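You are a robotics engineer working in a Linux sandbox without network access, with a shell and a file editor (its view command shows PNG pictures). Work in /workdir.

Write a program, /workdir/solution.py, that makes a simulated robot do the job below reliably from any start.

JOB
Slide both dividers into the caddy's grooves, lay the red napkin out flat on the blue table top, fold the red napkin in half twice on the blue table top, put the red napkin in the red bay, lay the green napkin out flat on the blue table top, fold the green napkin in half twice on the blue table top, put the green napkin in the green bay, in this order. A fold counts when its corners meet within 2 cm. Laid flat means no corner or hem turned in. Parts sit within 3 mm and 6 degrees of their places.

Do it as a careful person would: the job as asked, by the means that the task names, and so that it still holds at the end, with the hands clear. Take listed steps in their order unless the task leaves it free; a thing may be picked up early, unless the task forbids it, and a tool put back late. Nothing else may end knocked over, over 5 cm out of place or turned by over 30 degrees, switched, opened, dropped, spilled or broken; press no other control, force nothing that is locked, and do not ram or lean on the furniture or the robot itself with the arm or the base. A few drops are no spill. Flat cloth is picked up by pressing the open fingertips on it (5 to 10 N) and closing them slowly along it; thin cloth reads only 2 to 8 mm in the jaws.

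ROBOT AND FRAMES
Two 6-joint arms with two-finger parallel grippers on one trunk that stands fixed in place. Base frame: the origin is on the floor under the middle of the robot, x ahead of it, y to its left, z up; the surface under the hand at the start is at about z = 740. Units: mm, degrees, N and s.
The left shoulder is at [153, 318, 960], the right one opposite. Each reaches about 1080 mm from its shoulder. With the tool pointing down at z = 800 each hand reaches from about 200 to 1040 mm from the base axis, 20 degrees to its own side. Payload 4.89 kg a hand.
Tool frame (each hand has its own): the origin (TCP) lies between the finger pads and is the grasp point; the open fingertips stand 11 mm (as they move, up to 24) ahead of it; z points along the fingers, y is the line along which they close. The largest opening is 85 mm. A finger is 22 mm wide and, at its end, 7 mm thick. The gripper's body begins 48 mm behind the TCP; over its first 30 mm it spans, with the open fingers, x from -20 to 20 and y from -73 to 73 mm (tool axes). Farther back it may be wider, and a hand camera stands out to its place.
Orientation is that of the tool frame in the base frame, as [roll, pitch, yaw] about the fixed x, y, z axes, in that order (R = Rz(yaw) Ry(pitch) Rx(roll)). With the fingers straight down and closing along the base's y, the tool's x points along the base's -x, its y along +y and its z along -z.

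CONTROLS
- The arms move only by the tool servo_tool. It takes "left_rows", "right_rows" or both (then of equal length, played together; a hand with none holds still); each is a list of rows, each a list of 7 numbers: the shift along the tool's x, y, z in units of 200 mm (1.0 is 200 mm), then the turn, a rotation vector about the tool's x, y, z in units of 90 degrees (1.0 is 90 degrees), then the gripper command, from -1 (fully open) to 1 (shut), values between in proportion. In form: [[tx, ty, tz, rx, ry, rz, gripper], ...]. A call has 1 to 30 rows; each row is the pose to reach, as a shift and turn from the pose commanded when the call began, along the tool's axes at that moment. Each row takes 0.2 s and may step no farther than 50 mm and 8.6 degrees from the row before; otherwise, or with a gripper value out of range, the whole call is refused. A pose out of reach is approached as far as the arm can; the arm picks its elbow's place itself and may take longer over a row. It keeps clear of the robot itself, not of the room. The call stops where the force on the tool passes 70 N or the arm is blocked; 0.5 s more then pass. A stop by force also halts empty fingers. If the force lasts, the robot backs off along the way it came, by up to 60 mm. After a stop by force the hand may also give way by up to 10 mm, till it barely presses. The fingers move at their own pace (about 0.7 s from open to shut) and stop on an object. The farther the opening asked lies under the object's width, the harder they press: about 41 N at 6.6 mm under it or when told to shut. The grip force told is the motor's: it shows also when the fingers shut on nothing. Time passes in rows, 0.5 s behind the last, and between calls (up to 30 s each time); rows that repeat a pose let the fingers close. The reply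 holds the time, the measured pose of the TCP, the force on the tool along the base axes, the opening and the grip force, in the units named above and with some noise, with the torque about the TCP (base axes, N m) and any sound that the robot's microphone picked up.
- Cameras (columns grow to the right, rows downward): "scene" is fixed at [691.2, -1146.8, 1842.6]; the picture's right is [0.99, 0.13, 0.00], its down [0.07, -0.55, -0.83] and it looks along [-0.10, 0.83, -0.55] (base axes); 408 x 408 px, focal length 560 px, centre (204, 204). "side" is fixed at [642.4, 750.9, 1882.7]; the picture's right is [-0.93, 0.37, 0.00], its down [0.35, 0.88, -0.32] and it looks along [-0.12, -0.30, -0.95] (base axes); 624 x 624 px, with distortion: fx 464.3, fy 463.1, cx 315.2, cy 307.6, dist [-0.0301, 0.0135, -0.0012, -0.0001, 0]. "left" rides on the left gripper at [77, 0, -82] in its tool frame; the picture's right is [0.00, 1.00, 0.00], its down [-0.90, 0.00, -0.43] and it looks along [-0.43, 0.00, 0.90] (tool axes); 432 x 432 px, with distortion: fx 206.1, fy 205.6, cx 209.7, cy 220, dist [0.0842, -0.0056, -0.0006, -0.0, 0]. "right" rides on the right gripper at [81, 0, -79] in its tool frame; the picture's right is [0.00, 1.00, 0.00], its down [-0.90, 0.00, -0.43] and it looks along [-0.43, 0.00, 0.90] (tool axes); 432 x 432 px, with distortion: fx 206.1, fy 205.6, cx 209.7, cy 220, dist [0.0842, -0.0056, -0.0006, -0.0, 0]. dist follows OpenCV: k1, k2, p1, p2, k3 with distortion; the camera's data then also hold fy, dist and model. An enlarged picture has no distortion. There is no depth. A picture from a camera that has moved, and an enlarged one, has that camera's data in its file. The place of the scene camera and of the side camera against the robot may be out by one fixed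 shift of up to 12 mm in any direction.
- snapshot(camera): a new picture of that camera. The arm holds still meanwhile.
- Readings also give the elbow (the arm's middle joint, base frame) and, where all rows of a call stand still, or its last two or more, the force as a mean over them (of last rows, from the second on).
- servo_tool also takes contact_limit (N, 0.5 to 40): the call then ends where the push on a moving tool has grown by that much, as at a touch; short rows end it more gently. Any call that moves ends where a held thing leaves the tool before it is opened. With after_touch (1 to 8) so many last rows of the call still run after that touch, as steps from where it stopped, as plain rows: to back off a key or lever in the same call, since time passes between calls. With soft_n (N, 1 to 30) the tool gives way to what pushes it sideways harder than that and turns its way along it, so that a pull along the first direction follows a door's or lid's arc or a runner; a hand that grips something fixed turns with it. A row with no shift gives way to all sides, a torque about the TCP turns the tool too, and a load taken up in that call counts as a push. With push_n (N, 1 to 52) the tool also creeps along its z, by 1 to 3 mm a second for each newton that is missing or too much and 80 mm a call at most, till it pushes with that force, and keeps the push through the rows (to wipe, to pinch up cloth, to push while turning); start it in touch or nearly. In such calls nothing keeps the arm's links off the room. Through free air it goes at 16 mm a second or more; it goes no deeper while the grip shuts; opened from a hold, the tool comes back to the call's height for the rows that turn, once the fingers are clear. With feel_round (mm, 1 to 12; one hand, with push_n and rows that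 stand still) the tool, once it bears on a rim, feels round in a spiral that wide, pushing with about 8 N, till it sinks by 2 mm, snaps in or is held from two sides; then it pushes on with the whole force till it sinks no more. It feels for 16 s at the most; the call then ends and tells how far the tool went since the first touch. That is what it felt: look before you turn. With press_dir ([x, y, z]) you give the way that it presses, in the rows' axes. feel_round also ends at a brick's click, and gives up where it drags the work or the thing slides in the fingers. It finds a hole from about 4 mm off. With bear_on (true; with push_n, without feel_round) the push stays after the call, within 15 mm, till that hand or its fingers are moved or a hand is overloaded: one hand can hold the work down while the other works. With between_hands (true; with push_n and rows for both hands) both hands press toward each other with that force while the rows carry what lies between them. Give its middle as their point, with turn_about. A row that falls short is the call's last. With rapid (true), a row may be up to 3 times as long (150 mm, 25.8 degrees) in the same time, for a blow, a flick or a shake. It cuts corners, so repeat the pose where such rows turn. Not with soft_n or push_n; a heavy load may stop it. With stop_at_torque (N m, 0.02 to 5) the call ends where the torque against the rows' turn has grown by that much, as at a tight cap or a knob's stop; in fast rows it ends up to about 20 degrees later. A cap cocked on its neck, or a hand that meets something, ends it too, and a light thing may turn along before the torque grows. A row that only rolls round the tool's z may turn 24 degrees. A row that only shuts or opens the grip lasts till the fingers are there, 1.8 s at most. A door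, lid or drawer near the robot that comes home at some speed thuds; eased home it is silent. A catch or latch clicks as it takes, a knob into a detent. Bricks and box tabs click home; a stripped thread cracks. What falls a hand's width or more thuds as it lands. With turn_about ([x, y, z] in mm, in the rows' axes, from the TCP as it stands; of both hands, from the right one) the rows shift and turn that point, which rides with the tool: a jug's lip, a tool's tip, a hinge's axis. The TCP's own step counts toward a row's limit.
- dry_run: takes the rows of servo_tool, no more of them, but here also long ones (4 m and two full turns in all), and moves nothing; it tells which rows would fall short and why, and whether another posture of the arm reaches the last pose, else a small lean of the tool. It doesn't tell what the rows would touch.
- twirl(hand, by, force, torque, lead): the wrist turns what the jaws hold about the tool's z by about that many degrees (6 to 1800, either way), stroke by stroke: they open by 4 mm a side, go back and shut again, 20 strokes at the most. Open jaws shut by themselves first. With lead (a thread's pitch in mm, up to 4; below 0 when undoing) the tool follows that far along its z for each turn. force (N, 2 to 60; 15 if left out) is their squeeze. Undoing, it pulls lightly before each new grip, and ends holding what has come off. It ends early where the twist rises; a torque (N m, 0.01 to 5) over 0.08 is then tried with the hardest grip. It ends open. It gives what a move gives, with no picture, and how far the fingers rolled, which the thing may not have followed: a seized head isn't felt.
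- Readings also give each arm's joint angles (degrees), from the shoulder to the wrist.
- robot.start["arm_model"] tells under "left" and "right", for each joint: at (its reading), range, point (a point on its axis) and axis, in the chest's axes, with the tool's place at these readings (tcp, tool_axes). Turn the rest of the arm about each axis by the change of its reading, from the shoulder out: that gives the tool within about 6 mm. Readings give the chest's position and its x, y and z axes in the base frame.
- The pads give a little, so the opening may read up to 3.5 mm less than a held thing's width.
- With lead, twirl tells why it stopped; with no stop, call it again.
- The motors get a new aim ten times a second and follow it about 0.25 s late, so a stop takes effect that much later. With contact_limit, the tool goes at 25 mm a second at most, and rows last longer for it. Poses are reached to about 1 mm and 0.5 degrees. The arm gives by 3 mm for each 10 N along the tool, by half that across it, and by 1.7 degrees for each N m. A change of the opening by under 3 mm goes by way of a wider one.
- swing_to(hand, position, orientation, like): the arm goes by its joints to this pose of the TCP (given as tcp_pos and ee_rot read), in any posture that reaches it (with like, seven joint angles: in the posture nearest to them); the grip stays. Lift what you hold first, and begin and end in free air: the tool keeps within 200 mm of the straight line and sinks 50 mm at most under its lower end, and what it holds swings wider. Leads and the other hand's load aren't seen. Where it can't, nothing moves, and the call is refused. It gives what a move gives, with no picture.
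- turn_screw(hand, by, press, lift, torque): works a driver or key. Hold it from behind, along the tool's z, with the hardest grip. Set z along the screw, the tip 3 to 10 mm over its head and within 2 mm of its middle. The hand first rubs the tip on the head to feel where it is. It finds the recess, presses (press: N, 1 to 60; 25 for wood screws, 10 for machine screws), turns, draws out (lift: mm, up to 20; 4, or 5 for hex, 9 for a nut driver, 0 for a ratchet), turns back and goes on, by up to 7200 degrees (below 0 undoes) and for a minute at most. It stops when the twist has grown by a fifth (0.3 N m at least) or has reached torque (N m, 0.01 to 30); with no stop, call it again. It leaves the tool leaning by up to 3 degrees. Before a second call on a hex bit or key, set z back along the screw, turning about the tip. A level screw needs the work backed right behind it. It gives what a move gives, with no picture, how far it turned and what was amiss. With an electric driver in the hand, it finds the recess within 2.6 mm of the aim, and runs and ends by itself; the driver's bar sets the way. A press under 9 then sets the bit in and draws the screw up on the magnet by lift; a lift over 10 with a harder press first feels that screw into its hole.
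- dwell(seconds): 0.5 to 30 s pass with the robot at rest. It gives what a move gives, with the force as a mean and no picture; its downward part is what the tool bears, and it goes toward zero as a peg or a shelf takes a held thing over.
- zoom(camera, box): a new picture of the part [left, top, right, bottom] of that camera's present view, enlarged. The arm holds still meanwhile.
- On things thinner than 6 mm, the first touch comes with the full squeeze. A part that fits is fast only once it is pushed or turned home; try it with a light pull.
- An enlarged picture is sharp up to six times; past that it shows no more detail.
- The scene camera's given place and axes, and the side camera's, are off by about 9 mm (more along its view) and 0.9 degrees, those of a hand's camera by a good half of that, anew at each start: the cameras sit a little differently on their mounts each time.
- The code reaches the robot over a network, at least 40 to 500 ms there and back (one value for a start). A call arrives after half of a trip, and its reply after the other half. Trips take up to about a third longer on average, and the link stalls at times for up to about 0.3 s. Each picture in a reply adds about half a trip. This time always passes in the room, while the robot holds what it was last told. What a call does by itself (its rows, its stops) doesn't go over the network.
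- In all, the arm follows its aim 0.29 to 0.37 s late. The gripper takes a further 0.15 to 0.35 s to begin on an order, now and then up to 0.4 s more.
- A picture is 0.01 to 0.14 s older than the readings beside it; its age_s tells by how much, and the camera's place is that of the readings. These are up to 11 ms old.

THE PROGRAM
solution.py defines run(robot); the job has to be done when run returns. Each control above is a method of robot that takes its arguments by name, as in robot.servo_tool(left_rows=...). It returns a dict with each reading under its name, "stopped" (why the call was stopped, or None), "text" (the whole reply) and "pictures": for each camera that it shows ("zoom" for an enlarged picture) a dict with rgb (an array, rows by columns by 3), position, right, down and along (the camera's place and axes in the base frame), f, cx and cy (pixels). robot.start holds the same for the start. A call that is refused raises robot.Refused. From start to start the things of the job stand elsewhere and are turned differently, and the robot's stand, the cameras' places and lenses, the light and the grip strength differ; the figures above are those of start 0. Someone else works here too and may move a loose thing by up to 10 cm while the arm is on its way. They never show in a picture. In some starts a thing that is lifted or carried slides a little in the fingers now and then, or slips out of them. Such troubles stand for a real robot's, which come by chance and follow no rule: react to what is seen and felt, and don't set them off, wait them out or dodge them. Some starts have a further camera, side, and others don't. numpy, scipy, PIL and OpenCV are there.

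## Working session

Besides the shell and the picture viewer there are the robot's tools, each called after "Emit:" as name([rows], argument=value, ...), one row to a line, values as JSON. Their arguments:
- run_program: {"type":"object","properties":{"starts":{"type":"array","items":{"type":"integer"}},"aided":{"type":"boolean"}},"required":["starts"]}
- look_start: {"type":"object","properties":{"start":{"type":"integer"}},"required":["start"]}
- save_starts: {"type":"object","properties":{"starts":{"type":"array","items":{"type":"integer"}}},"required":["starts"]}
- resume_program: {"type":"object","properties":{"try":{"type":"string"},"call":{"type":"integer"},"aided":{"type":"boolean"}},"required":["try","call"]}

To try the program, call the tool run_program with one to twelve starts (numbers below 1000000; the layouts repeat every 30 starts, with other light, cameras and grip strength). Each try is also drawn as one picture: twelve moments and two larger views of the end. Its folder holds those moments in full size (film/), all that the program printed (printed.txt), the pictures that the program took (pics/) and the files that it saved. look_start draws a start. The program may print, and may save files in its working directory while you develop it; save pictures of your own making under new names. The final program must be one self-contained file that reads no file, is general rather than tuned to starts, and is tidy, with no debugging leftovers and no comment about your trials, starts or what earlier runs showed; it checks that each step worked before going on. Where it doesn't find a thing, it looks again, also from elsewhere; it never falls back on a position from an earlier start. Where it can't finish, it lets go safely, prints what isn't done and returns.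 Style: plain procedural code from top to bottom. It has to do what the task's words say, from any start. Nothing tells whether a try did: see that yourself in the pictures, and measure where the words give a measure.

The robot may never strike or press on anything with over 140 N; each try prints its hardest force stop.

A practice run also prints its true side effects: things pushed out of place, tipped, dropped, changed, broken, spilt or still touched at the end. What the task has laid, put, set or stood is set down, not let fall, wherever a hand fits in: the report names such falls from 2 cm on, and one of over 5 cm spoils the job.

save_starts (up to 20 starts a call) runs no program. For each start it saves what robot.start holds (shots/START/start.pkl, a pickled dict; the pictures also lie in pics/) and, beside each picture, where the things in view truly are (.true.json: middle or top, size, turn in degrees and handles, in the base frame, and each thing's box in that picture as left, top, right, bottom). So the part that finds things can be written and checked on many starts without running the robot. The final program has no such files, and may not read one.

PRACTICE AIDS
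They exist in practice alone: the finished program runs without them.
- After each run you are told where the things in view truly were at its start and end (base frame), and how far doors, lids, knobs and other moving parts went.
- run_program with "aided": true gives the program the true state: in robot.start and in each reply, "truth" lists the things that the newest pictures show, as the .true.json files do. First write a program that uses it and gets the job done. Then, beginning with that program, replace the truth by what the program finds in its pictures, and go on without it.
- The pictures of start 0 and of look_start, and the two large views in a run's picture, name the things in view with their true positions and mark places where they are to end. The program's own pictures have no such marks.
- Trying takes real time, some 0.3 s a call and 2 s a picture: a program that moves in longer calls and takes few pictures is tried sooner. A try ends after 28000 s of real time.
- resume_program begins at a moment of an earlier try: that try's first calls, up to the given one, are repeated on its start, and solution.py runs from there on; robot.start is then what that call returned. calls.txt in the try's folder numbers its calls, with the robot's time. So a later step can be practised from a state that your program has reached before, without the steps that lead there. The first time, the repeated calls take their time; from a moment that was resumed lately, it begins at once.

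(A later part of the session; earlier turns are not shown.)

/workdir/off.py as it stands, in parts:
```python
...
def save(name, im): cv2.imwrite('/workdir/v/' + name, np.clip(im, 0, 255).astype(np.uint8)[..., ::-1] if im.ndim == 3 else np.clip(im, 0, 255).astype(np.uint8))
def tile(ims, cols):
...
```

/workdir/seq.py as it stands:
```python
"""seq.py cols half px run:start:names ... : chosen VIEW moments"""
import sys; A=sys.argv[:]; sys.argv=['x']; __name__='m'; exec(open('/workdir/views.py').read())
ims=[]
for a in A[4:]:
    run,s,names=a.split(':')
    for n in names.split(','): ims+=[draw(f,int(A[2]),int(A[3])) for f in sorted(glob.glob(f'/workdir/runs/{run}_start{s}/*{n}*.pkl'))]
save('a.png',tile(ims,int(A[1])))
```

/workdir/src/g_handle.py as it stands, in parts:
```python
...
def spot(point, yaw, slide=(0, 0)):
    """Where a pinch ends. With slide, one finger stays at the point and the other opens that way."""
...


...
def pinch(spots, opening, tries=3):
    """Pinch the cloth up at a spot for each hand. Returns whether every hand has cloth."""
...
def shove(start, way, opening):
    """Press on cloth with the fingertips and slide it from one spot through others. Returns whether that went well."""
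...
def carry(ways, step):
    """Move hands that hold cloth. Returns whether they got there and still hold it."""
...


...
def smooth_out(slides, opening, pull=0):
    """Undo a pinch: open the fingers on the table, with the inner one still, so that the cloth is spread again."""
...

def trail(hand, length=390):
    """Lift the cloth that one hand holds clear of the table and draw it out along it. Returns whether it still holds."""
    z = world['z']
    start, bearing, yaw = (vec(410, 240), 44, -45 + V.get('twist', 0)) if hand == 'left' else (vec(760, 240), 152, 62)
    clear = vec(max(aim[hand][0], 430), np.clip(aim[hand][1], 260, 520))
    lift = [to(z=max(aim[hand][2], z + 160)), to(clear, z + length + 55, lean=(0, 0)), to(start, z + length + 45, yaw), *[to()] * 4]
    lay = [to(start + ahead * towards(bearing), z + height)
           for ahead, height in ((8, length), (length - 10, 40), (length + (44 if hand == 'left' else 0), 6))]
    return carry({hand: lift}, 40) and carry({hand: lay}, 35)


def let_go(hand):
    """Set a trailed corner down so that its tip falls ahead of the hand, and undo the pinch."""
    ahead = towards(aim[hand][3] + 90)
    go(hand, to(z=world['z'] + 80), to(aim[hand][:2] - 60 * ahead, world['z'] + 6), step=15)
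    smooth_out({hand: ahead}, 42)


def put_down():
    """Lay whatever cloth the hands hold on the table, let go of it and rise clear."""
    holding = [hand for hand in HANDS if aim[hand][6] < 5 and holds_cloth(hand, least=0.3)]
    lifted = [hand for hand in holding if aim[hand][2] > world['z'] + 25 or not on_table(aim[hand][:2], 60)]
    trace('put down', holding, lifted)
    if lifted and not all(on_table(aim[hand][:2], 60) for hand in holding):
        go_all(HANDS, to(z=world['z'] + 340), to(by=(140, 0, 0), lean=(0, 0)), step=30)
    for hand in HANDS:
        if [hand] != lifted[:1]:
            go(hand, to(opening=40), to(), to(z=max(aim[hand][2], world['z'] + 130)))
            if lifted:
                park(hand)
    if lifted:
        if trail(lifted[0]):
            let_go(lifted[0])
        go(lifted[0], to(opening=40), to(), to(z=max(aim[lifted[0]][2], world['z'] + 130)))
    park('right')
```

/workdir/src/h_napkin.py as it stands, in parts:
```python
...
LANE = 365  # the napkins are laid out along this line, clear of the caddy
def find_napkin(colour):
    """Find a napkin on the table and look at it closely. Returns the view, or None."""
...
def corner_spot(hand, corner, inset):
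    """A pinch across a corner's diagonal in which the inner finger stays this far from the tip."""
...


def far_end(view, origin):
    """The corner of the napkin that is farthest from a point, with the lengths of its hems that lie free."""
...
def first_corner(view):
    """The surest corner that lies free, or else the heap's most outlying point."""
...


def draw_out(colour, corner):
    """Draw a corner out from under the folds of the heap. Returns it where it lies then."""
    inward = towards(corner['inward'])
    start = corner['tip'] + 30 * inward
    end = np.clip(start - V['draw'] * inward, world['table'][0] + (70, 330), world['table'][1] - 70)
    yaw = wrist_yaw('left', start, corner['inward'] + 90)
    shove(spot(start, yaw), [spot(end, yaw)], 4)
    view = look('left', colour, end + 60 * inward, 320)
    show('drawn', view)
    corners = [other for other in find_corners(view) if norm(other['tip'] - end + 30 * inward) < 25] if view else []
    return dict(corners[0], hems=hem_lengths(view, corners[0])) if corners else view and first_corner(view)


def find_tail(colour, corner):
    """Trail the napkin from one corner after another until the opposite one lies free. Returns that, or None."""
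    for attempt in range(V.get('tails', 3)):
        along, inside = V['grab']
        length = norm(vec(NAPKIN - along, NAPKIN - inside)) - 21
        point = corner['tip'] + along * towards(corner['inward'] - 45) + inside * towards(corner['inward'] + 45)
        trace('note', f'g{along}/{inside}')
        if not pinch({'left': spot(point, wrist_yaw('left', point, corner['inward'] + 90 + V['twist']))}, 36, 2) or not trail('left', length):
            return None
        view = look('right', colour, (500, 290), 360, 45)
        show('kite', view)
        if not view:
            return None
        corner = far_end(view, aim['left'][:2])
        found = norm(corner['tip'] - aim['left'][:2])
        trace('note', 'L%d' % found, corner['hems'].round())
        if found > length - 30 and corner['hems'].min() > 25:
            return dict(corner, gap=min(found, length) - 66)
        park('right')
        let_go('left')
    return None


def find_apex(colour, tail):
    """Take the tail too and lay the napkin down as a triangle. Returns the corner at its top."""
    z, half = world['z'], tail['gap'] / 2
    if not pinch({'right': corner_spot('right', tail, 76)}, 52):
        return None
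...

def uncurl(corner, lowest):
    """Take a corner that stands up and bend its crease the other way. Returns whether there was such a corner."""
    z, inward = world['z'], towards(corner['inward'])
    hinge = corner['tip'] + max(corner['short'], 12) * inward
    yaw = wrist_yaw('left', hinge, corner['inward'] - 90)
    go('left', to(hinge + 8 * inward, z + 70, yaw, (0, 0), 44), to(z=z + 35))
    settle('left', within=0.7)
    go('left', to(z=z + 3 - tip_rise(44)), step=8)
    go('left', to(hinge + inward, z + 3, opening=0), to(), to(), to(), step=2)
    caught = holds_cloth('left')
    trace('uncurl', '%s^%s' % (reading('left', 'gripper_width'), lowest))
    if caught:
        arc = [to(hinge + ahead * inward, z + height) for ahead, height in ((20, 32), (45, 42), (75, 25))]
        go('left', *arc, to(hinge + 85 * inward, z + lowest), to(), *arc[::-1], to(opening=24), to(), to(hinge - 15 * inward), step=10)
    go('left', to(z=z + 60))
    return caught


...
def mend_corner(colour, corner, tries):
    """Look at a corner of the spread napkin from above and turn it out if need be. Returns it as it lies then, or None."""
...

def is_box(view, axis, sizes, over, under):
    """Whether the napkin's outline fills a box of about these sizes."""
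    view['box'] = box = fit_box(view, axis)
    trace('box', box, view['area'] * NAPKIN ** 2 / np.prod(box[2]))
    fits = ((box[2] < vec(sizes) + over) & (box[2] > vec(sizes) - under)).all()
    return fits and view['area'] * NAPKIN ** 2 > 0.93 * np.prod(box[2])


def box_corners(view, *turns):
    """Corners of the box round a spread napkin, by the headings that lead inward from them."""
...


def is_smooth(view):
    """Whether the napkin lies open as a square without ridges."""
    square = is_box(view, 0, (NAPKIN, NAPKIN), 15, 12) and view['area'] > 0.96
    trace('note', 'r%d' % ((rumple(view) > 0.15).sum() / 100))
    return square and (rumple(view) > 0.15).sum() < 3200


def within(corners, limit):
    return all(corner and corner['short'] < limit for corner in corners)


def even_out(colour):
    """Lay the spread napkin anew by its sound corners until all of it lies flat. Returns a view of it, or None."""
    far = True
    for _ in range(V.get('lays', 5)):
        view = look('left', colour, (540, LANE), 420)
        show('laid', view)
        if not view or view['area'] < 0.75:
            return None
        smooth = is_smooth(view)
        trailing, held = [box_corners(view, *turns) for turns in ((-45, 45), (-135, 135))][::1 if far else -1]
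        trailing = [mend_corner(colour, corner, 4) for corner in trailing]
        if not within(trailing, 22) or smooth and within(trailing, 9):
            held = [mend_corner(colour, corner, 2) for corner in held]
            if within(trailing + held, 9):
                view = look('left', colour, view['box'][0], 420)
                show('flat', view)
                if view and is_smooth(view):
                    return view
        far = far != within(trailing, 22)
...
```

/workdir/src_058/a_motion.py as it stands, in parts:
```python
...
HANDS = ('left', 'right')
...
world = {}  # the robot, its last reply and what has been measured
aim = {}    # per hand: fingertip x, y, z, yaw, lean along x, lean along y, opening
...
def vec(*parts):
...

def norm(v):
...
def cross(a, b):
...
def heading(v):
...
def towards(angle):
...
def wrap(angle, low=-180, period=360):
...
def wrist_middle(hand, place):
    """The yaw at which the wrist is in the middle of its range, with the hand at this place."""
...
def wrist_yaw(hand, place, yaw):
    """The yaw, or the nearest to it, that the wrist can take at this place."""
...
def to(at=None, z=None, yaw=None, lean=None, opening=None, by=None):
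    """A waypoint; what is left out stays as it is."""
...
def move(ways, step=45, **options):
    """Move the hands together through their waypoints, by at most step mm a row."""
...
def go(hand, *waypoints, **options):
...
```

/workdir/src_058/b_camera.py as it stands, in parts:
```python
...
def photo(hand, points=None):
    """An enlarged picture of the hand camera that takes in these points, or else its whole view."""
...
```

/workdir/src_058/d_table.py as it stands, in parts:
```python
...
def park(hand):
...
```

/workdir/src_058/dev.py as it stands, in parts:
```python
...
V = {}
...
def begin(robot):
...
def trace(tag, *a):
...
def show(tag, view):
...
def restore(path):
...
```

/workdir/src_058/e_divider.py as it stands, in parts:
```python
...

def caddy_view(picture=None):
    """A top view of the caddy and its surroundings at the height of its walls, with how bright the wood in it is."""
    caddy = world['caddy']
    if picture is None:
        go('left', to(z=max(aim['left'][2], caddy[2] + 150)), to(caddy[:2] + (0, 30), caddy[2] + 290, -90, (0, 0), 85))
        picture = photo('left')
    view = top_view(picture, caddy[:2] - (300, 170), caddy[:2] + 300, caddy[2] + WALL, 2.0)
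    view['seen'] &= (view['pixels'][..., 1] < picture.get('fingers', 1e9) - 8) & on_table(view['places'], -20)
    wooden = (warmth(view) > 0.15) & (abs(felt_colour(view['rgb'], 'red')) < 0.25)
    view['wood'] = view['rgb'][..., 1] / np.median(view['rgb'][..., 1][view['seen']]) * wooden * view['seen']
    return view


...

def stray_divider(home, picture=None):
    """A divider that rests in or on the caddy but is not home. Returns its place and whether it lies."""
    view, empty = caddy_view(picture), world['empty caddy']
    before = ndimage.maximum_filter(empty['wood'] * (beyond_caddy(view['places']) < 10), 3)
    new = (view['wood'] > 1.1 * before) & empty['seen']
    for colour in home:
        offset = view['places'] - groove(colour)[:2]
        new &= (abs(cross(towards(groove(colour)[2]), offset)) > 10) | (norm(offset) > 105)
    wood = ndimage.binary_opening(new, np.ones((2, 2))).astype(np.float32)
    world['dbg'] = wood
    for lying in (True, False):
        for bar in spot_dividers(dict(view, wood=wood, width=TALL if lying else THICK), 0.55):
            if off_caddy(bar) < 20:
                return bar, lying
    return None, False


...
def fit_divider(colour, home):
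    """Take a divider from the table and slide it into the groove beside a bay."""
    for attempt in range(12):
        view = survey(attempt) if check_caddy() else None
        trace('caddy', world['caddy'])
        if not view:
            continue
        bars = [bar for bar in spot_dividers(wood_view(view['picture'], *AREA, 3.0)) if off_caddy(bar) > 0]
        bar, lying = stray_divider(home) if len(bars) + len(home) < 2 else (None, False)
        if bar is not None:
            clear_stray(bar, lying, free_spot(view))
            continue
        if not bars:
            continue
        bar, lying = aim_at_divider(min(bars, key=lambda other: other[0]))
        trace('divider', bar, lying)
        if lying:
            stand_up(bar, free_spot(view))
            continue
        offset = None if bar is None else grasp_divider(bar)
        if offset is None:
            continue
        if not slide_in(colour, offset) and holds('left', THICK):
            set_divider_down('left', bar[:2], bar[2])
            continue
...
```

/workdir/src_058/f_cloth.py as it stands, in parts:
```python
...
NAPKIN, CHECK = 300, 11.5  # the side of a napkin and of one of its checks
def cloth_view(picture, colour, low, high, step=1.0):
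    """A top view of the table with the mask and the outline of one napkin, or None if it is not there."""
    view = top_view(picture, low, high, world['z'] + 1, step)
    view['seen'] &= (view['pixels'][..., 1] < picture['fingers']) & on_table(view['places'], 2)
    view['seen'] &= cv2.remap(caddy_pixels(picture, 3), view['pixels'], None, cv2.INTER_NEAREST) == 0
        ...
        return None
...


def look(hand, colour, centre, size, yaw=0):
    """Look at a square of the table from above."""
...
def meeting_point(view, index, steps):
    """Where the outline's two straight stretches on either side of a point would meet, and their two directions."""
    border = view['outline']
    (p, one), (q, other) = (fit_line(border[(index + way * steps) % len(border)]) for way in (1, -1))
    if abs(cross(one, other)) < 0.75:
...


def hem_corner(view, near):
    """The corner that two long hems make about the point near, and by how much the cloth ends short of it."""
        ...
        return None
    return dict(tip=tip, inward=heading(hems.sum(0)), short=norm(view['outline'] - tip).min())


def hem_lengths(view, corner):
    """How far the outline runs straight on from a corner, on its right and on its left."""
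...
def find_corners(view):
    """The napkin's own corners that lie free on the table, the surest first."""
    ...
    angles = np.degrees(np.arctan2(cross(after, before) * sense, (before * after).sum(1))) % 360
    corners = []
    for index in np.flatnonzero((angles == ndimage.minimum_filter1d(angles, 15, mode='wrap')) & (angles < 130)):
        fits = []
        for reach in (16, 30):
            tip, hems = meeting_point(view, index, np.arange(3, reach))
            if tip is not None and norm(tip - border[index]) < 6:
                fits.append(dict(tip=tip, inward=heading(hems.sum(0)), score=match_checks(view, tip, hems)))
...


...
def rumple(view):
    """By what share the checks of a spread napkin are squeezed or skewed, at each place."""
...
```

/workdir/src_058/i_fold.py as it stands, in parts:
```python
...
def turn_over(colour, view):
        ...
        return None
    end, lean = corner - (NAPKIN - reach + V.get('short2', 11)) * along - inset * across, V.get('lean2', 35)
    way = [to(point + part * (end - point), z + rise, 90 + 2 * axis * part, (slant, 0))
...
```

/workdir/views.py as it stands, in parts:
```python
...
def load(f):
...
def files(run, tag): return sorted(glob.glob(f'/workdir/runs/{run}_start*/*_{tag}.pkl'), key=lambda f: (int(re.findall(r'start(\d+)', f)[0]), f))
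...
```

```bash
cd /workdir && for s in 72 78; do grep -B100 -m1 VARIANT runs/060_start$s/log.txt | grep -v " caddy " | cut -c1-150 | sed -n 6,44p; echo; done; python3 seq.py 6 210 260 060:73:05_kite,06_tri,07_laid 060:74:05_kite,06_tri,07_laid 060:80:05_kite,06_tri,07_laid 060:81:05_kite,06_tri,07_laid 060:82:05_kite,06_tri,07_laid 060:72:02_kite,03_tri,04_laid 060:76:02_kite,03_tri,04_laid 060:77:02_kite,03_tri,04_laid
```

```text
      truth [([567.0, 44.0, 800.0], -90.0, 0), ([642.0, 319.0, 766.0], -88.0, 0)]
93 [117] down 4.4 [-0.4, -0.3, 0.4] [-0.01, 0.01, 0.0]
101 [125] sits red 0 True -0.2
102 [127] fitted red True
115 [143] divider [643.  318.8 -88. ] False
      truth [([567.0, 44.0, 772.0], -90.0, 0), ([642.0, 319.0, 766.0], -88.0, 0)]
128 [158] held check [589.6  45.  746.   -0.1]
134 [165] probe True 0.04 [0.0, 0.0, 0.1] 35.4
      truth [([567.0, 44.0, 772.0], -90.0, 0), ([612.0, 45.0, 808.0], -90.0, 0)]
140 [174] down 24.1 [-1.0, 1.9, -1.3] [0.09, -0.05, -0.02]
   STOP 144.7 stopped in row 12 (left hand): the held thing left the tool; the commanded pose is now the measured one | 
175 [215] tap 785.5
183 [224] stray [ 644.3  200.5 -106. ] True 785.5 771.01 52.3
213 [267] divider [531.1 377.2 -90.5] True
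      truth [([568.0, 43.0, 772.0], -90.0, 0), ([530.0, 377.0, 745.0], -91.0, 90)]
286 [357] divider [464.2 354.4 -91.3] False
      truth [([568.0, 43.0, 772.0], -90.0, 0), ([464.0, 354.0, 766.0], -91.0, 0)]
   STOP 296.4 stopped in row 3 (left hand): the held thing left the tool; the commanded pose is now the measured one | 
310 [386] divider [464.  355.2 -90.9] False
      truth [([568.0, 43.0, 772.0], -90.0, 0), ([463.0, 355.0, 766.0], -91.0, 0)]
323 [405] held check [590.8  44.4 746.   -0.1]
331 [419] probe False 0.08 [-1.5, -0.4, -0.1] 32.0
      truth [([568.0, 43.0, 772.0], -90.0, 0), ([613.0, 44.0, 804.0], -90.0, 0)]
334 [424] down -0.2 [-0.1, 0.3, 1.6] [-0.02, -0.03, -0.06]
342 [434] sits green 0 True -0.3
343 [436] fitted green True
VARIANT {'cap': 560, 'tails': 1, 'colour': 'red', 'grab': (22, 60), 'twist': 0, 'draw': 0}

      truth [([566.0, 44.0, 808.0], -90.0, 1), ([649.0, 297.0, 766.0], -111.0, 0)]
98 [133] down -0.5 [0.1, 0.3, -0.2] [-0.04, 0.02, 0.03]
105 [140] sits red 0 True -0.3
107 [142] fitted red True
120 [159] divider [ 649.7  296.7 -110.8] False
      truth [([567.0, 46.0, 772.0], -90.0, 0), ([649.0, 297.0, 766.0], -111.0, 0)]
   STOP 131.6 stopped in row 1 (left hand): the held thing left the tool; the commanded pose is now the measured one | 
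148 [190] divider [ 679.3  285.2 -112.1] True
      truth [([567.0, 46.0, 772.0], -90.0, 0), ([678.0, 285.0, 745.0], -112.0, 90)]
221 [292] divider [523.7 353.3 -90.6] False
      truth [([567.0, 46.0, 772.0], -90.0, 0), ([523.0, 353.0, 766.0], -91.0, 180)]
233 [311] held check [594.2  45.2 746.    0. ]
241 [323] probe True 0.01 [-0.4, -0.7, -1.4] 36.8
      truth [([567.0, 46.0, 772.0], -90.0, 0), ([612.0, 44.0, 809.0], -90.0, 179)]
247 [334] down 30.7 [0.7, 0.3, -1.0] [-0.01, 0.02, 0.02]
276 [373] divider [469.1 355.1 -90.7] False
      truth [([567.0, 45.0, 772.0], -90.0, 0), ([469.0, 355.0, 766.0], -91.0, 180)]
   STOP 285.6 stopped in row 1 (left hand): the held thing left the tool; the commanded pose is now the measured one | 
302 [403] divider [501.3 353.8 -90.7] True
      truth [([567.0, 45.0, 772.0], -90.0, 0), ([501.0, 354.0, 745.0], -91.0, 90)]
332 [437] divider [452.5 287.5 -90.5] True
      truth [([567.0, 45.0, 772.0], -90.0, 0), ([452.0, 287.0, 745.0], -91.0, 90)]
407 [526] divider [623.5 350.9 -91.7] False
      truth [([567.0, 45.0, 772.0], -90.0, 0), ([623.0, 351.0, 766.0], -92.0, 0)]
424 [546] held check [596.3  44.  746.   -0. ]
431 [555] probe True 0.06 [0.4, 0.5, -1.1] 37.2
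      truth [([567.0, 45.0, 772.0], -90.0, 0), ([612.0, 42.0, 810.0], -90.0, 2)]
438 [567] down -0.5 [0.5, -1.6, 0.7] [-0.08, 0.0, -0.01]
446 [575] sits green 0 True -0.3
448 [577] fitted green True
VARIANT {'cap': 560, 'tails': 1, 'colour': 'red', 'grab': (18, 58), 'twist': 45, 'draw': 0}
```

View /workdir/v/a.png

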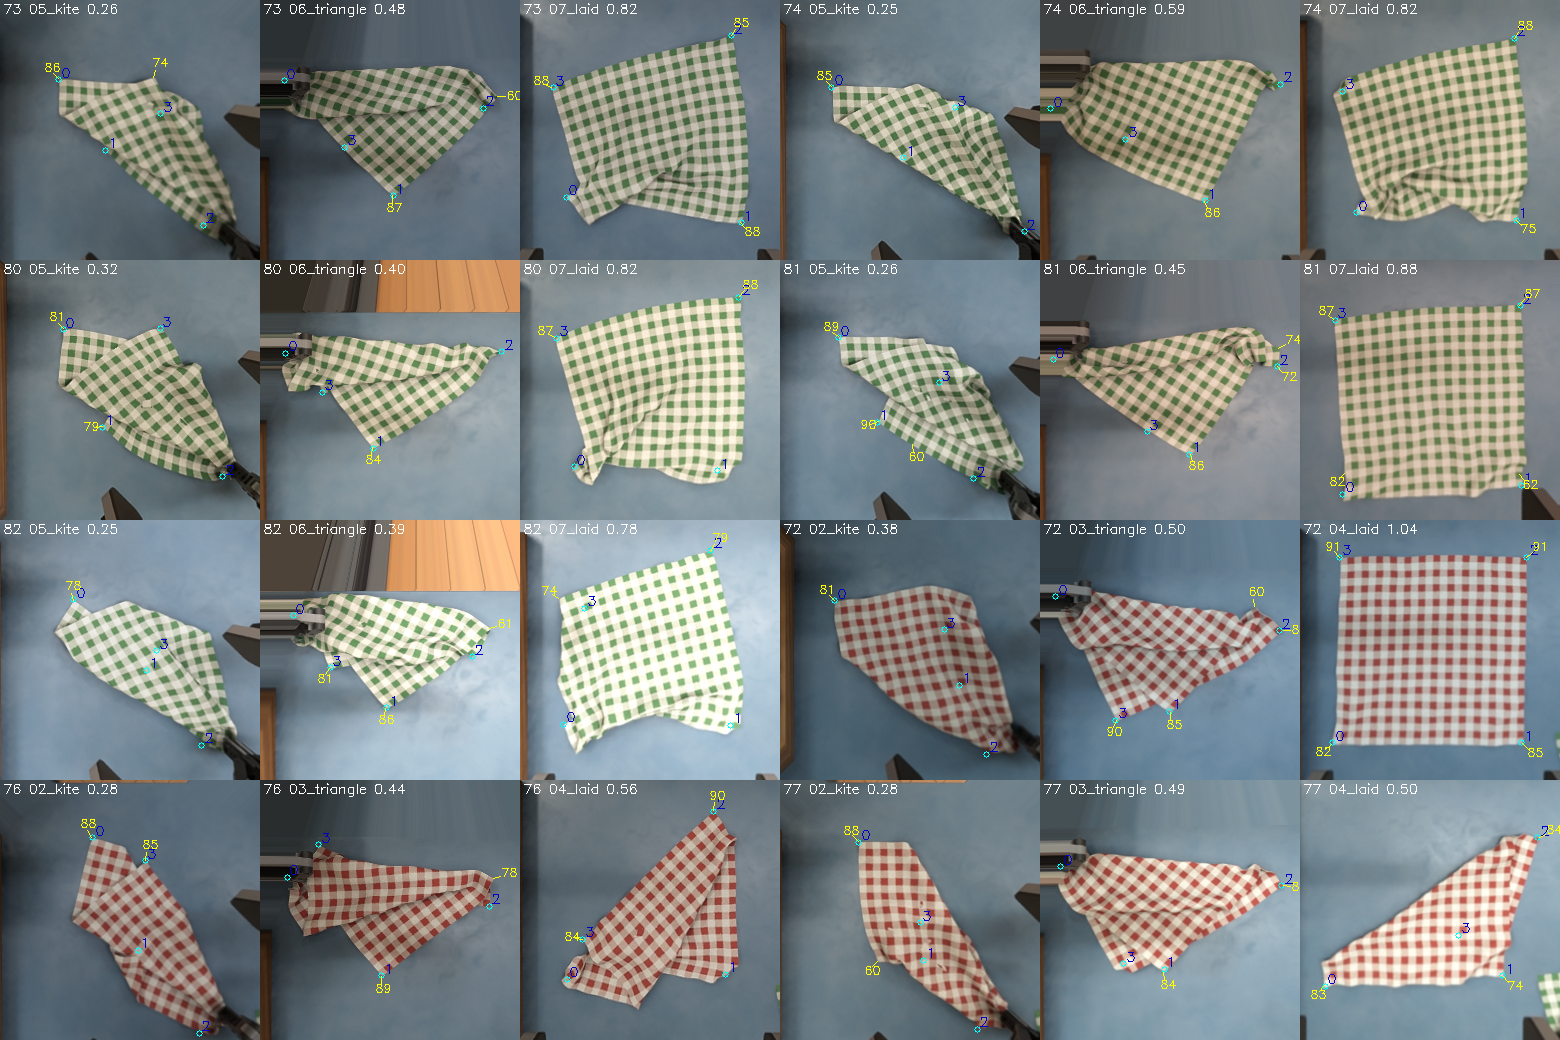

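```bash
cd /workdir && python3 - <<'EOF'
s=open('src/f_cloth.py').read()
s=s.replace('''    return dict(tip=tip, inward=heading(hems.sum(0)), short=norm(view['outline'] - tip).min())
''','''    return dict(tip=tip, inward=heading(hems.sum(0)), short=norm(view['outline'] - tip).min(), skew=abs(hems[0] @ hems[1]))


def runs_true(view, corner, along, inside):
    """Whether the checks run the way of a corner's hems at a place this far along its right and its left hem."""
    point = corner['tip'] + along * towards(corner['inward'] - 45) + inside * towards(corner['inward'] + 45)
    near = (norm(view['places'] - point) < 15) & ndimage.binary_erosion(view['mask'], iterations=3)
    slopes = (ndimage.gaussian_filter(view['ink'], 1.5, (1, 0)) + 1j * ndimage.gaussian_filter(view['ink'], 1.5, (0, 1)))[near]
    agreement = np.cos(4 * (np.angle(slopes) - np.radians(corner['inward'] - 45)))
    return agreement @ abs(slopes) ** 2 > 0.12 * (abs(slopes) ** 2).sum()


def sharp_bends(view, reach):
    """The points at which the outline, taken this far to either side, bends outward the most."""
    border = view['outline']
    before, after = np.roll(border, reach, 0) - border, np.roll(border, -reach, 0) - border
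    sense = np.sign(cross(border, np.roll(border, -1, 0)).sum())
    angles = np.degrees(np.arctan2(cross(after, before) * sense, (before * after).sum(1))) % 360
    return np.flatnonzero((angles == ndimage.minimum_filter1d(angles, reach + 3, mode='wrap')) & (angles < 130))


def sound_pairs(view):
    """The pairs of neighbouring corners that lie spread out, each as left and right when at the far side."""
    corners = [hem_corner(view, view['outline'][index]) for index in sharp_bends(view, 70)]
    corners = [corner for corner in corners if corner and corner['short'] < 22 and corner['skew'] < 0.3 and runs_true(view, corner, 38, 38)]
    return [(left, right) for left in corners for right in corners
            if 265 < norm(left['tip'] - right['tip']) < 325
            and abs(wrap(heading(right['tip'] - left['tip']) - 45 - left['inward'])) < 20
            and abs(wrap(heading(left['tip'] - right['tip']) + 45 - right['inward'])) < 20]
''')
a=s.index("    border = view['outline']\n    before, after = np.roll(border, 12, 0)"); b=s.index("        fits = []")
s=s[:a]+"    corners = []\n    for index in sharp_bends(view, 12):\n"+s[b:]
s=s.replace("norm(tip - border[index]) < 6","norm(tip - view['outline'][index]) < 6")
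open('src/f_cloth.py','w').write(s)

s=open('src/h_napkin.py').read()
head=s[:s.index("def draw_out")]
mend=s[s.index("def uncurl"):s.index("def is_box")]
box=s[s.index("def is_box"):s.index("def is_smooth")]
body='''def draw_out(colour, corner):
    """Draw a corner out from under the folds of the heap. Returns it where it lies then, or None."""
    inward = towards(corner['inward'])
    start = corner['tip'] + 30 * inward
    end = np.clip(start - V.get('draw', 70) * inward, world['table'][0] + (70, 330), world['table'][1] - 70)
    yaw = wrist_yaw('left', start, corner['inward'] + 90)
    shove(spot(start, yaw), [spot(end, yaw)], 4)
    view = look('left', colour, end + 60 * inward, 320)
    show('drawn', view)
    corners = [other for other in find_corners(view) if norm(other['tip'] - end + 30 * inward) < 25] if view else []
    return dict(corners[0], hems=hem_lengths(view, corners[0])) if corners else None


def first_hold(corner):
    """Where to take a corner: how far along its right and its left hem, and how much the fingers turn from its diagonal."""
    right, left = corner['hems']
    if V.get('grab'):
        return V.pop('grab')
    if right > 95:
        return 58, 18, -45
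    if left > 95:
        return 16, 52, 45
    return (62, 22, 0) if right > 50 else (40, 40, 0)


def find_tail(colour, corner):
    """Trail the napkin from one corner after another until it lies at full length. Returns its far end, or None."""
    for attempt in range(3):
        along, inside, twist = first_hold(corner)
        length = norm(vec(NAPKIN - along, NAPKIN - inside)) - 21
        point = corner['tip'] + along * towards(corner['inward'] - 45) + inside * towards(corner['inward'] + 45)
        yaw = wrist_yaw('left', point, corner['inward'] + 90 + twist)
        trace('note', f'g{along}/{inside}/{twist}')
        if not pinch({'left': spot(point, yaw)}, 36, 2) or not trail('left', length, twist):
            return None
        view = look('right', colour, (500, 290), 360, 45)
        show('kite', view)
        if not view:
            return None
        corner = far_end(view, aim['left'][:2])
        found = norm(corner['tip'] - aim['left'][:2])
        trace('note', 'L%d' % found, corner['hems'].round())
        if found > length - 35 or attempt == 2:
            return dict(corner, gap=np.clip(found, 230, length) - 66, twist=twist)
        park('right')
        set_free('left', twist)
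    return None


def find_apex(colour, tail):
    """Take the tail too and lay the napkin down as a triangle. Returns the corner at its top, or None."""
    z, half = world['z'], tail['gap'] / 2
    if not pinch({'right': corner_spot('right', tail, 76)}, 52):
        return None
    if not carry({'left': [to(by=(-15, -25, 100)), to((760, 310 + half), z + 260, tail['twist']), to((760, 330 + half))],
                  'right': [to(z=z + 100), to((760, 330 - half), z + 260, 0)]}, 35):
        return None
    for x, y, height in ((770, 330, 260), (770, 330, 228), (725, 330, 197), (500, 335, 150), (450, 340, 100), (400, 345, 20), (385, 345, 6)):
        if not carry({'left': [to((x, y + half), z + height)], 'right': [to((x, y - half), z + height)]}, 30):
            return None
    go('left', to(opening=30), to(by=(0, 0, 60)))
    view = look('left', colour, (505, 380), 360)
    show('triangle', view)
    if not view:
        return None
    top = view['outline'][np.argmax(view['outline'][:, 0])]
    apexes = [corner for corner in find_corners(view) if corner['score'] > 0.7 and corner['tip'][0] > top[0] - 35]
    apexes = sorted(apexes, key=lambda apex: -apex['tip'][int(tail['twist'] > 0)]) + [hem_corner(view, top)]
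    apexes = [apex for apex in apexes if apex and 190 < norm(apex['tip'] - aim['right'][:2]) < 310]
    trace('apexes', apexes)
    return apexes[0] if apexes else None


def lay_out(gap):
    """Lift the napkin by two corners, hang it before the table's edge and draw it over that onto the table."""
    z, edge = world['z'], world['table'][0][0]
    between = aim['left'][:2] - aim['right'][:2]
    halfway = aim['right'][:2] + np.clip(norm(between), 180, gap - 6) * towards((heading(between) + 90) / 2)
    if not carry({'left': [to(halfway, z + 125), to((400, LANE + gap / 2), z + 320, -45)],
                  'right': [to(z=z + 125), to((400, LANE - gap / 2), z + 320, 45)]}, 35):
        return False
    way = (-45, 320, -25), (-40, 130, -25), (50, 90, -20), (265, 60, 0), (320, 33, 0), (320, 6, 0)
    if not carry({hand: [to((edge + ahead, LANE + side * gap / 2), z + height, lean=(lean, 0)) for ahead, height, lean in way]
                  for hand, side in (('left', 1), ('right', -1))}, 30):
        return False
    smooth_out({'left': towards(45), 'right': towards(-45)}, 58, 10)
    return True


def spread_out(colour, view):
    """Starting from one free corner, get hold of the opposite one, then of one beside that, and lay the napkin out."""
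    corner = first_corner(view)
    if corner['hems'].max() > 0 and not runs_true(view, corner, 75, 35) and not runs_true(view, corner, 35, 75):
        corner = draw_out(colour, corner)
    tail = corner and find_tail(colour, corner)
    apex = tail and find_apex(colour, tail)
    return bool(apex) and pinch({'left': corner_spot('left', apex, 67)}, 42) and lay_out(196)


def turn_needed(pair):
    return wrap(90 - heading(pair[0]['tip'] - pair[1]['tip']))


def lay_again(colour, view, pair):
    """Slide the spread napkin round until a pair of its corners lies at the far side, and lay it out anew by these."""
    far = vec(world['table'][0][0] + 365, LANE)
    for _ in range(4):
        turn, hem = turn_needed(pair), (pair[0]['tip'] + pair[1]['tip']) / 2
        trace('note', 'T%d' % turn)
        if abs(turn) < 15 and norm(hem - far) < 30:
            spots = {hand: corner_spot(hand, corner, 67) for hand, corner in zip(HANDS, pair)}
            move({hand: [to(point + (0, 30 if hand == 'left' else -30), world['z'] + 200, yaw)] for hand, (point, yaw, _) in spots.items()})
            return pinch(spots, 42) and lay_out(202)
        goal = far + norm(view['middle'] - hem) * towards(heading(view['middle'] - hem) + turn)
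        yaw = wrist_middle('left', goal) - turn / 2
        way = [spot(goal + (0, 20), yaw), spot(goal + (0, 20), yaw + turn), spot(goal, yaw + turn)]
        shove(spot(view['middle'], yaw), way, 84)
        view = look('left', colour, far - (150, 0), 440)
        show('turned', view)
        pair = view and min(sound_pairs(view), key=lambda other: abs(turn_needed(other)), default=None)
        if not pair:
            break
    return False


'''
tail='''def is_smooth(view):
    """Whether the napkin lies open in the lane as a square without ridges."""
    square = is_box(view, 0, (NAPKIN, NAPKIN), 15, 12) and view['area'] > 0.96
    trace('note', 'r%d' % ((rumple(view) > 0.15).sum() / 100))
    middle, axis, _ = view['box']
    return square and (rumple(view) > 0.15).sum() < 4500 and abs(axis) < 15 and norm(middle - (540, LANE)) < 55


def lay_flat(colour):
    """Lay a napkin out flat. Returns a view of it, or None."""
    for attempt in range(V.get('tries', 12)):
        view = find_napkin(colour)
        show('heap' if not view or view['area'] < 0.7 else 'laid', view)
        if not view:
            return None
        if is_smooth(view):
            corners = [mend_corner(colour, corner, 3) for corner in box_corners(view, -45, 45, 135, -135)]
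            view = look('left', colour, view['box'][0], 400)
            show('flat', view)
            if not view:
                continue
            if is_smooth(view) and all(corner and corner['short'] < 11.5 for corner in corners):
                return view
        pair = min(sound_pairs(view), default=None,
                   key=lambda other: abs(turn_needed(other)) * (-1) ** attempt / 30 - max(8, other[0]['short'], other[1]['short']))
        if not (lay_again(colour, view, pair) if pair else spread_out(colour, view)):
            put_down()
    return None
'''
open('src/h_napkin.py','w').write(head+body+mend+box+tail)

s=open('src/g_handle.py').read()
s=s.replace("def trail(hand, length=390):","def trail(hand, length=390, twist=0):").replace("-45 + V.get('twist', 0)","twist - 45")
s=s.replace('''def let_go(hand):
    """Set a trailed corner down so that its tip falls ahead of the hand, and undo the pinch."""
    ahead = towards(aim[hand][3] + 90)
    go(hand, to(z=world['z'] + 80), to(aim[hand][:2] - 60 * ahead, world['z'] + 6), step=15)
    smooth_out({hand: ahead}, 42)''','''def set_free(hand, twist=0):
    """Set a trailed corner down so that its tip falls ahead of the hand, and undo the pinch."""
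    ahead = aim[hand][3] + 90
    go(hand, to(z=world['z'] + 80), to(aim[hand][:2] - 60 * towards(ahead - twist), world['z'] + 6), step=15)
    smooth_out({hand: towards(ahead)}, 42)''')
s=s.replace("            let_go(lifted[0])","            set_free(lifted[0])")
open('src/g_handle.py','w').write(s)

s=open('src/e_divider.py').read()
s=s.replace('''    for attempt in range(12):
        view = survey''','''    puzzled = False
    for attempt in range(12):
        view = survey''')
s=s.replace("if len(bars) + len(home) < 2 else","if puzzled or len(bars) + len(home) < 2 else")
s=s.replace('''        trace('divider', bar, lying)
''','''        puzzled = bar is None
        trace('divider', bar, lying)
''')
s=s.replace('''def caddy_view(picture=None):''','def caddy_view():').replace('''    if picture is None:
        go('left', to(z=max(aim['left'][2], caddy[2] + 150)), to(caddy[:2] + (0, 30), caddy[2] + 290, -90, (0, 0), 85))
        picture = photo('left')
''','''    go('left', to(z=max(aim['left'][2], caddy[2] + 150)), to(caddy[:2] + (0, 30), caddy[2] + 290, -90, (0, 0), 85))
    picture = photo('left')
''').replace("picture.get('fingers', 1e9)","picture['fingers']").replace("def stray_divider(home, picture=None):","def stray_divider(home):").replace("caddy_view(picture), world","caddy_view(), world").replace("    world['dbg'] = wood\n","")
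open('src/e_divider.py','w').write(s)
s=open('src/i_fold.py').read()
s=s.replace("V.get('short2', 11)","V.get('short2', 7)")
open('src/i_fold.py','w').write(s)
EOF
grep -n "held\|s stopped" runs/060_start75/calls.txt | head -3; awk '$2>126 && $2<129' runs/060_start75/calls.txt
cat > e.py <<'EOF'
def run(robot):
    begin(robot); world['z'] = 740.0
    d = restore('060_start75/01_heap.pkl')
    go('left', to(z=900), to((589, 300), 1000, -90, (0, 0), 85))
    import copy
    V['cap'] = 400
    e = pickle.load(open('/workdir/empty75.pkl', 'rb')); world['empty caddy'] = e
    print(fit_divider('green', ['red']))
EOF
./mk.sh; ls runs/060_start75/pics | head -40; cat off.py
cat > /tmp/sp.py <<'EOF'
import sys; A=sys.argv[:]; sys.argv=['x']; __name__='m'; exec(open('/workdir/views.py').read())
for run in A[1:]:
  for f in files(run,'laid')+files(run,'heap'):
    d=load(f)
    if d['box'] is None: continue
    v=cloth_view(d['picture'],d['colour'],*d['box'])
    if 'heap' in f and v['area']<0.34: 
        c=first_corner(v); print(d['colour'][0]+'%d%d'%(runs_true(v,c,75,35),runs_true(v,c,35,75)),end=' '); continue
    print('\n',f[14:],d['colour'],round(v['area'],2),[(round(turn_needed(p)),round(p[0]['short']),round(p[1]['short'])) for p in sound_pairs(v)],end=' ')
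EOF
python3 /tmp/sp.py 060 058 050
```

```text
76 126.1 s servo_tool
77 127.4 s servo_tool
000_left.json
000_left.png
000_right.json
000_right.png
000_scene.json
000_scene.png
000_side.json
000_side.png
005_zoom.json
005_zoom.png
007_zoom.json
007_zoom.png
010_zoom.json
010_zoom.png
012_zoom.json
012_zoom.png
015_zoom.json
015_zoom.png
017_zoom.json
017_zoom.png
022_zoom.json
022_zoom.png
025_zoom.json
025_zoom.png
027_zoom.json
027_zoom.png
030_zoom.json
030_zoom.png
032_zoom.json
032_zoom.png
037_zoom.json
037_zoom.png
040_zoom.json
040_zoom.png
042_zoom.json
042_zoom.png
045_zoom.json
045_zoom.png
047_zoom.json
047_zoom.png
import glob, json, sys, cv2, numpy as np
for f in sorted(glob.glob('/workdir/src/[a-z]_*.py')): exec(open(f).read())
def loadpic(f):
    j = json.load(open(f[:-4] + '.json')); j['rgb'] = cv2.imread(f)[..., ::-1].copy(); return camera_data(j)
def zooms(run): return sorted(glob.glob(f'/workdir/runs/{run}/pics/*zoom.png'), key=lambda f: int(f.split('/')[-1].split('_')[0]))
def save(name, im): cv2.imwrite('/workdir/v/' + name, np.clip(im, 0, 255).astype(np.uint8)[..., ::-1] if im.ndim == 3 else np.clip(im, 0, 255).astype(np.uint8))
def tile(ims, cols):
    h, w = max(i.shape[0] for i in ims), max(i.shape[1] for i in ims); out = np.zeros((h * ((len(ims) + cols - 1) // cols), w * cols, 3))
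    for k, i in enumerate(ims): out[k // cols * h:, k % cols * w:][:i.shape[0], :i.shape[1]] = i if i.ndim == 3 else i[..., None]
    return out
np.set_printoptions(precision=2, suppress=True, linewidth=170)

 060_start72/04_laid.pkl red 1.04 [(-179, 4, 1)] 
 060_start73/07_laid.pkl green 0.82 [(165, 5, 0), (-94, 0, 12)] 
 060_start74/07_laid.pkl green 0.82 [(167, 15, 0)] 
 060_start76/04_laid.pkl red 0.56 [] 
 060_start77/04_laid.pkl red 0.5 [] 
 060_start80/07_laid.pkl green 0.82 [(168, 5, 2)] 
 060_start81/07_laid.pkl green 0.88 [(176, 3, 4), (0, 7, 1), (-91, 4, 7)] 
 060_start82/07_laid.pkl green 0.78 [(-99, 2, 15)] r01 g00 r01 g00 r01 g00 r01 g00 r01 g00 r01 g00 r01 g00 r01 g00 r01 g00 r01 g00 r01 g00 r01 g00 
 058_start60/04_laid.pkl red 1.02 [(180, 2, 1), (-89, 1, 11)] 
 058_start60/07_laid.pkl red 0.98 [(-169, 4, 3), (93, 3, 4), (3, 6, 3), (-88, 3, 6)] 
 058_start60/10_laid.pkl red 1.04 [(179, 3, 1), (89, 6, 3), (-2, 11, 6), (-91, 1, 11)] 
 058_start61/04_laid.pkl red 1.04 [(178, 3, 1), (89, 8, 3), (-2, 1, 8), (-92, 1, 1)] 
 058_start61/15_laid.pkl red 1.03 [(179, 10, 2), (89, 7, 10), (-3, 1, 7), (-92, 2, 1)] 
 058_start63/05_laid.pkl red 1.02 [(180, 0, 1), (88, 2, 0), (-1, 14, 2), (-90, 1, 14)] 
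 058_start63/08_laid.pkl red 0.75 [(3, 14, 0)] 
 058_start64/05_laid.pkl red 1.0 [(-179, 1, 0), (-90, 0, 5)] 
 058_start64/08_laid.pkl red 1.03 [(-180, 2, 2), (89, 7, 2), (1, 5, 7), (-89, 2, 5)] 
 058_start66/04_laid.pkl red 1.02 [(179, 2, 0), (86, 5, 2), (0, 1, 5), (-89, 0, 1)] 
 058_start67/04_laid.pkl red 1.02 [(178, 1, 1), (89, 6, 1), (-1, 12, 6), (-93, 1, 12)] 
 058_start67/13_laid.pkl red 1.03 [(-177, 1, 1), (93, 5, 1), (4, 13, 5), (-89, 1, 13)] 
 058_start68/04_laid.pkl red 1.03 [(-178, 20, 1), (93, 8, 20)] 
 058_start69/05_laid.pkl red 1.01 [(177, 21, 4), (87, 3, 21), (-2, 2, 3), (-92, 4, 2)] 
 058_start70/05_laid.pkl red 1.0 [(3, 11, 1), (-88, 3, 11)] 
 058_start70/10_laid.pkl red 0.96 [(-4, 8, 2), (-94, 6, 8)] 
 058_start70/13_laid.pkl red 1.0 [(178, 1, 4), (91, 9, 1), (2, 7, 9), (-89, 4, 7)] r01 r01 r01 g00 r01 r01 r01 r01 r01 r01 r01 r01 r01 g00 
 050_start48/04_laid.pkl red 0.98 [(-178, 3, 1), (-85, 1, 2)] 
 050_start48/15_laid.pkl green 1.02 [(-180, 14, 3), (91, 8, 14), (-1, 2, 8), (-90, 3, 2)] 
 050_start49/04_laid.pkl red 1.02 [(-1, 8, 16), (-91, 5, 8)] 
 050_start49/12_laid.pkl green 0.93 [(168, 9, 1), (-3, 0, 0), (-96, 1, 0)] 
 050_start49/19_laid.pkl green 0.99 [(89, 3, 2), (-4, 3, 3)] 
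 050_start50/04_laid.pkl red 0.99 [] 
 050_start50/24_laid.pkl green 0.92 [(172, 4, 2)] 
 050_start50/27_laid.pkl green 1.01 [(177, 14, 5), (-89, 5, 4)] 
 050_start51/04_laid.pkl red 1.02 [(178, 15, 2), (-89, 2, 7)] 
 050_start52/04_laid.pkl red 1.03 [(180, 21, 1), (90, 2, 21), (1, 3, 2), (-90, 1, 3)] 
 050_start53/04_laid.pkl red 0.78 [(156, 10, 2), (-97, 2, 3)] 
 050_start53/09_laid.pkl green 0.98 [(-179, 7, 5), (89, 11, 7), (1, 1, 11), (-88, 5, 1)] 
 050_start53/21_laid.pkl green 1.02 [(-180, 4, 3), (90, 7, 4), (-2, 0, 7), (-90, 3, 0)] 
 050_start54/04_laid.pkl red 1.03 [(-177, 14, 1), (87, 8, 14), (2, 3, 8), (-88, 1, 3)] 
 050_start54/18_laid.pkl green 0.97 [(180, 10, 2), (-90, 2, 4)] 
 050_start55/05_laid.pkl red 0.96 [(169, 4, 2), (-95, 2, 1)] 
 050_start55/08_laid.pkl red 1.02 [(179, 4, 5), (91, 3, 4), (0, 3, 3), (-87, 5, 3)] 
 050_start55/20_laid.pkl green 1.01 [(179, 7, 3), (91, 11, 7), (-1, 2, 11), (-91, 3, 2)] 
 050_start56/04_laid.pkl red 1.03 [(178, 2, 2), (-91, 2, 7)] 
 050_start56/15_laid.pkl green 0.81 [(172, 9, 4)] 
 050_start58/04_laid.pkl red 1.0 [(2, 8, 9), (-89, 2, 8)] 
 050_start58/11_laid.pkl green 1.02 [(177, 8, 3), (89, 9, 8), (-3, 3, 9), (-92, 3, 3)] 
 050_start59/04_laid.pkl red 1.02 [(179, 11, 3), (89, 8, 11), (-1, 3, 8), (-92, 3, 3)] 
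 050_start59/23_laid.pkl green 0.92 [(177, 1, 11), (-92, 11, 7)] r01 g00 
 050_start48/25_heap.pkl green 1.02 [(-178, 19, 4), (90, 6, 19), (0, 2, 6), (-89, 4, 2)] r01 
 050_start49/07_heap.pkl red 1.02 [(-1, 6, 16), (-91, 6, 6)] g00 g00 r01 g00 
 050_start50/20_heap.pkl green 0.38 [] r01 g00 g00 r01 
 050_start52/14_heap.pkl red 1.02 [(0, 3, 0), (-90, 1, 3)] g00 
 050_start52/18_heap.pkl green 0.46 [] r01 
 050_start53/05_heap.pkl red 0.78 [(157, 10, 1), (-96, 1, 1)] g00 r01 
 050_start54/14_heap.pkl red 0.89 [(-89, 0, 2)] g00 r01 g00 g00 r01 g00 
 050_start56/25_heap.pkl green 0.88 [(174, 8, 3), (-83, 3, 2)] r01 
 050_start57/05_heap.pkl red 0.48 [] g00 g00 r01 
 050_start58/07_heap.pkl red 1.0 [(2, 8, 9), (-89, 2, 8)] g00 r01 
 050_start59/14_heap.pkl red 1.02 [(-1, 3, 7), (-91, 2, 3)] g00 g11 
```

```bash
cd /workdir && cat > /tmp/sp2.py <<'EOF'
import sys; A=sys.argv[:]; sys.argv=['x']; __name__='m'; exec(open('/workdir/views.py').read())
ims=[]
for f in A[1:]:
    f='/workdir/runs/'+f+'.pkl'; d=load(f); v=cloth_view(d['picture'],d['colour'],*d['box'])
    print(f[14:], d['truth'][0])
    for i in sharp_bends(v,70):
        c=hem_corner(v,v['outline'][i]); print('   ',v['outline'][i].round(), c and (c['tip'].round(),round(c['inward']),round(c['short']),round(c['skew'],2),runs_true(v,c,38,38)))
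    im=np.ascontiguousarray(np.clip(v['rgb'],0,255).astype(np.uint8)); 
    for p in v['outline']: im[tuple(np.clip((p-v['origin']).astype(int),0,len(im)-1))]=(255,255,0)
    ims.append(im)
save('a.png',tile(ims,3))
EOF
python3 /tmp/sp2.py 060_start72/04_laid 058_start64/05_laid 050_start50/04_laid 058_start60/04_laid 050_start49/19_laid 050_start56/04_laid
```

```text
060_start72/04_laid.pkl [[707, 203, 741], [707, 508, 741], [407, 516, 741], [407, 214, 741]]
    [408. 215.] (array([403., 218.]), 42, 4, np.float64(0.06), np.True_)
    [708. 204.] (array([710., 207.]), 134, 1, np.float64(0.03), np.False_)
    [706. 508.] (array([713., 511.]), -137, 7, np.float64(0.01), np.False_)
    [407. 515.] (array([408., 515.]), -46, 1, np.float64(0.07), np.True_)
058_start64/05_laid.pkl [[678, 268, 741], [704, 511, 741], [398, 514, 741], [397, 217, 741]]
    [398. 217.] (array([397., 216.]), 45, 1, np.float64(0.05), np.True_)
    [704. 510.] (array([708., 513.]), -138, 5, np.float64(0.05), np.True_)
    [399. 514.] (array([403., 515.]), -47, 0, np.float64(0.14), np.True_)
050_start50/04_laid.pkl [[686, 247, 741], [696, 507, 744], [392, 520, 741], [418, 247, 758]]
    [418. 219.] (array([390., 213.]), 46, 24, np.float64(0.0), np.True_)
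    [685. 247.] (array([673., 238.]), 138, 5, np.float64(0.35), np.False_)
    [696. 509.] (array([701., 511.]), -139, 5, np.float64(0.04), np.False_)
    [392. 520.] (array([395., 523.]), -48, 2, np.float64(0.06), np.True_)
058_start60/04_laid.pkl [[701, 221, 741], [690, 505, 741], [396, 518, 741], [401, 219, 746]]
    [401. 218.] (array([401., 215.]), 47, 2, np.float64(0.02), np.True_)
    [700. 224.] (array([701., 226.]), 139, 1, np.float64(0.03), np.False_)
    [691. 516.] (array([703., 515.]), -137, 11, np.float64(0.01), np.True_)
    [396. 518.] (array([399., 519.]), -47, 1, np.float64(0.12), np.True_)
050_start49/19_laid.pkl [[658, 215, 741], [637, 515, 741], [356, 493, 741], [358, 213, 745]]
    [358. 212.] (array([360., 209.]), 46, 2, np.float64(0.05), np.True_)
    [659. 216.] (array([659., 213.]), 135, 3, np.float64(0.03), np.True_)
    [640. 512.] (array([637., 517.]), -130, 3, np.float64(0.08), np.True_)
    [349. 486.] (array([348., 474.]), -33, 3, np.float64(0.31), np.True_)
050_start56/04_laid.pkl [[692, 220, 743], [689, 513, 741], [386, 506, 741], [399, 209, 741]]
    [400. 209.] (array([399., 207.]), 47, 2, np.float64(0.04), np.True_)
    [693. 221.] (array([702., 212.]), 137, 13, np.float64(0.04), np.False_)
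    [688. 512.] (array([694., 515.]), -136, 7, np.float64(0.03), np.True_)
    [386. 505.] (array([389., 509.]), -46, 2, np.float64(0.08), np.True_)
```

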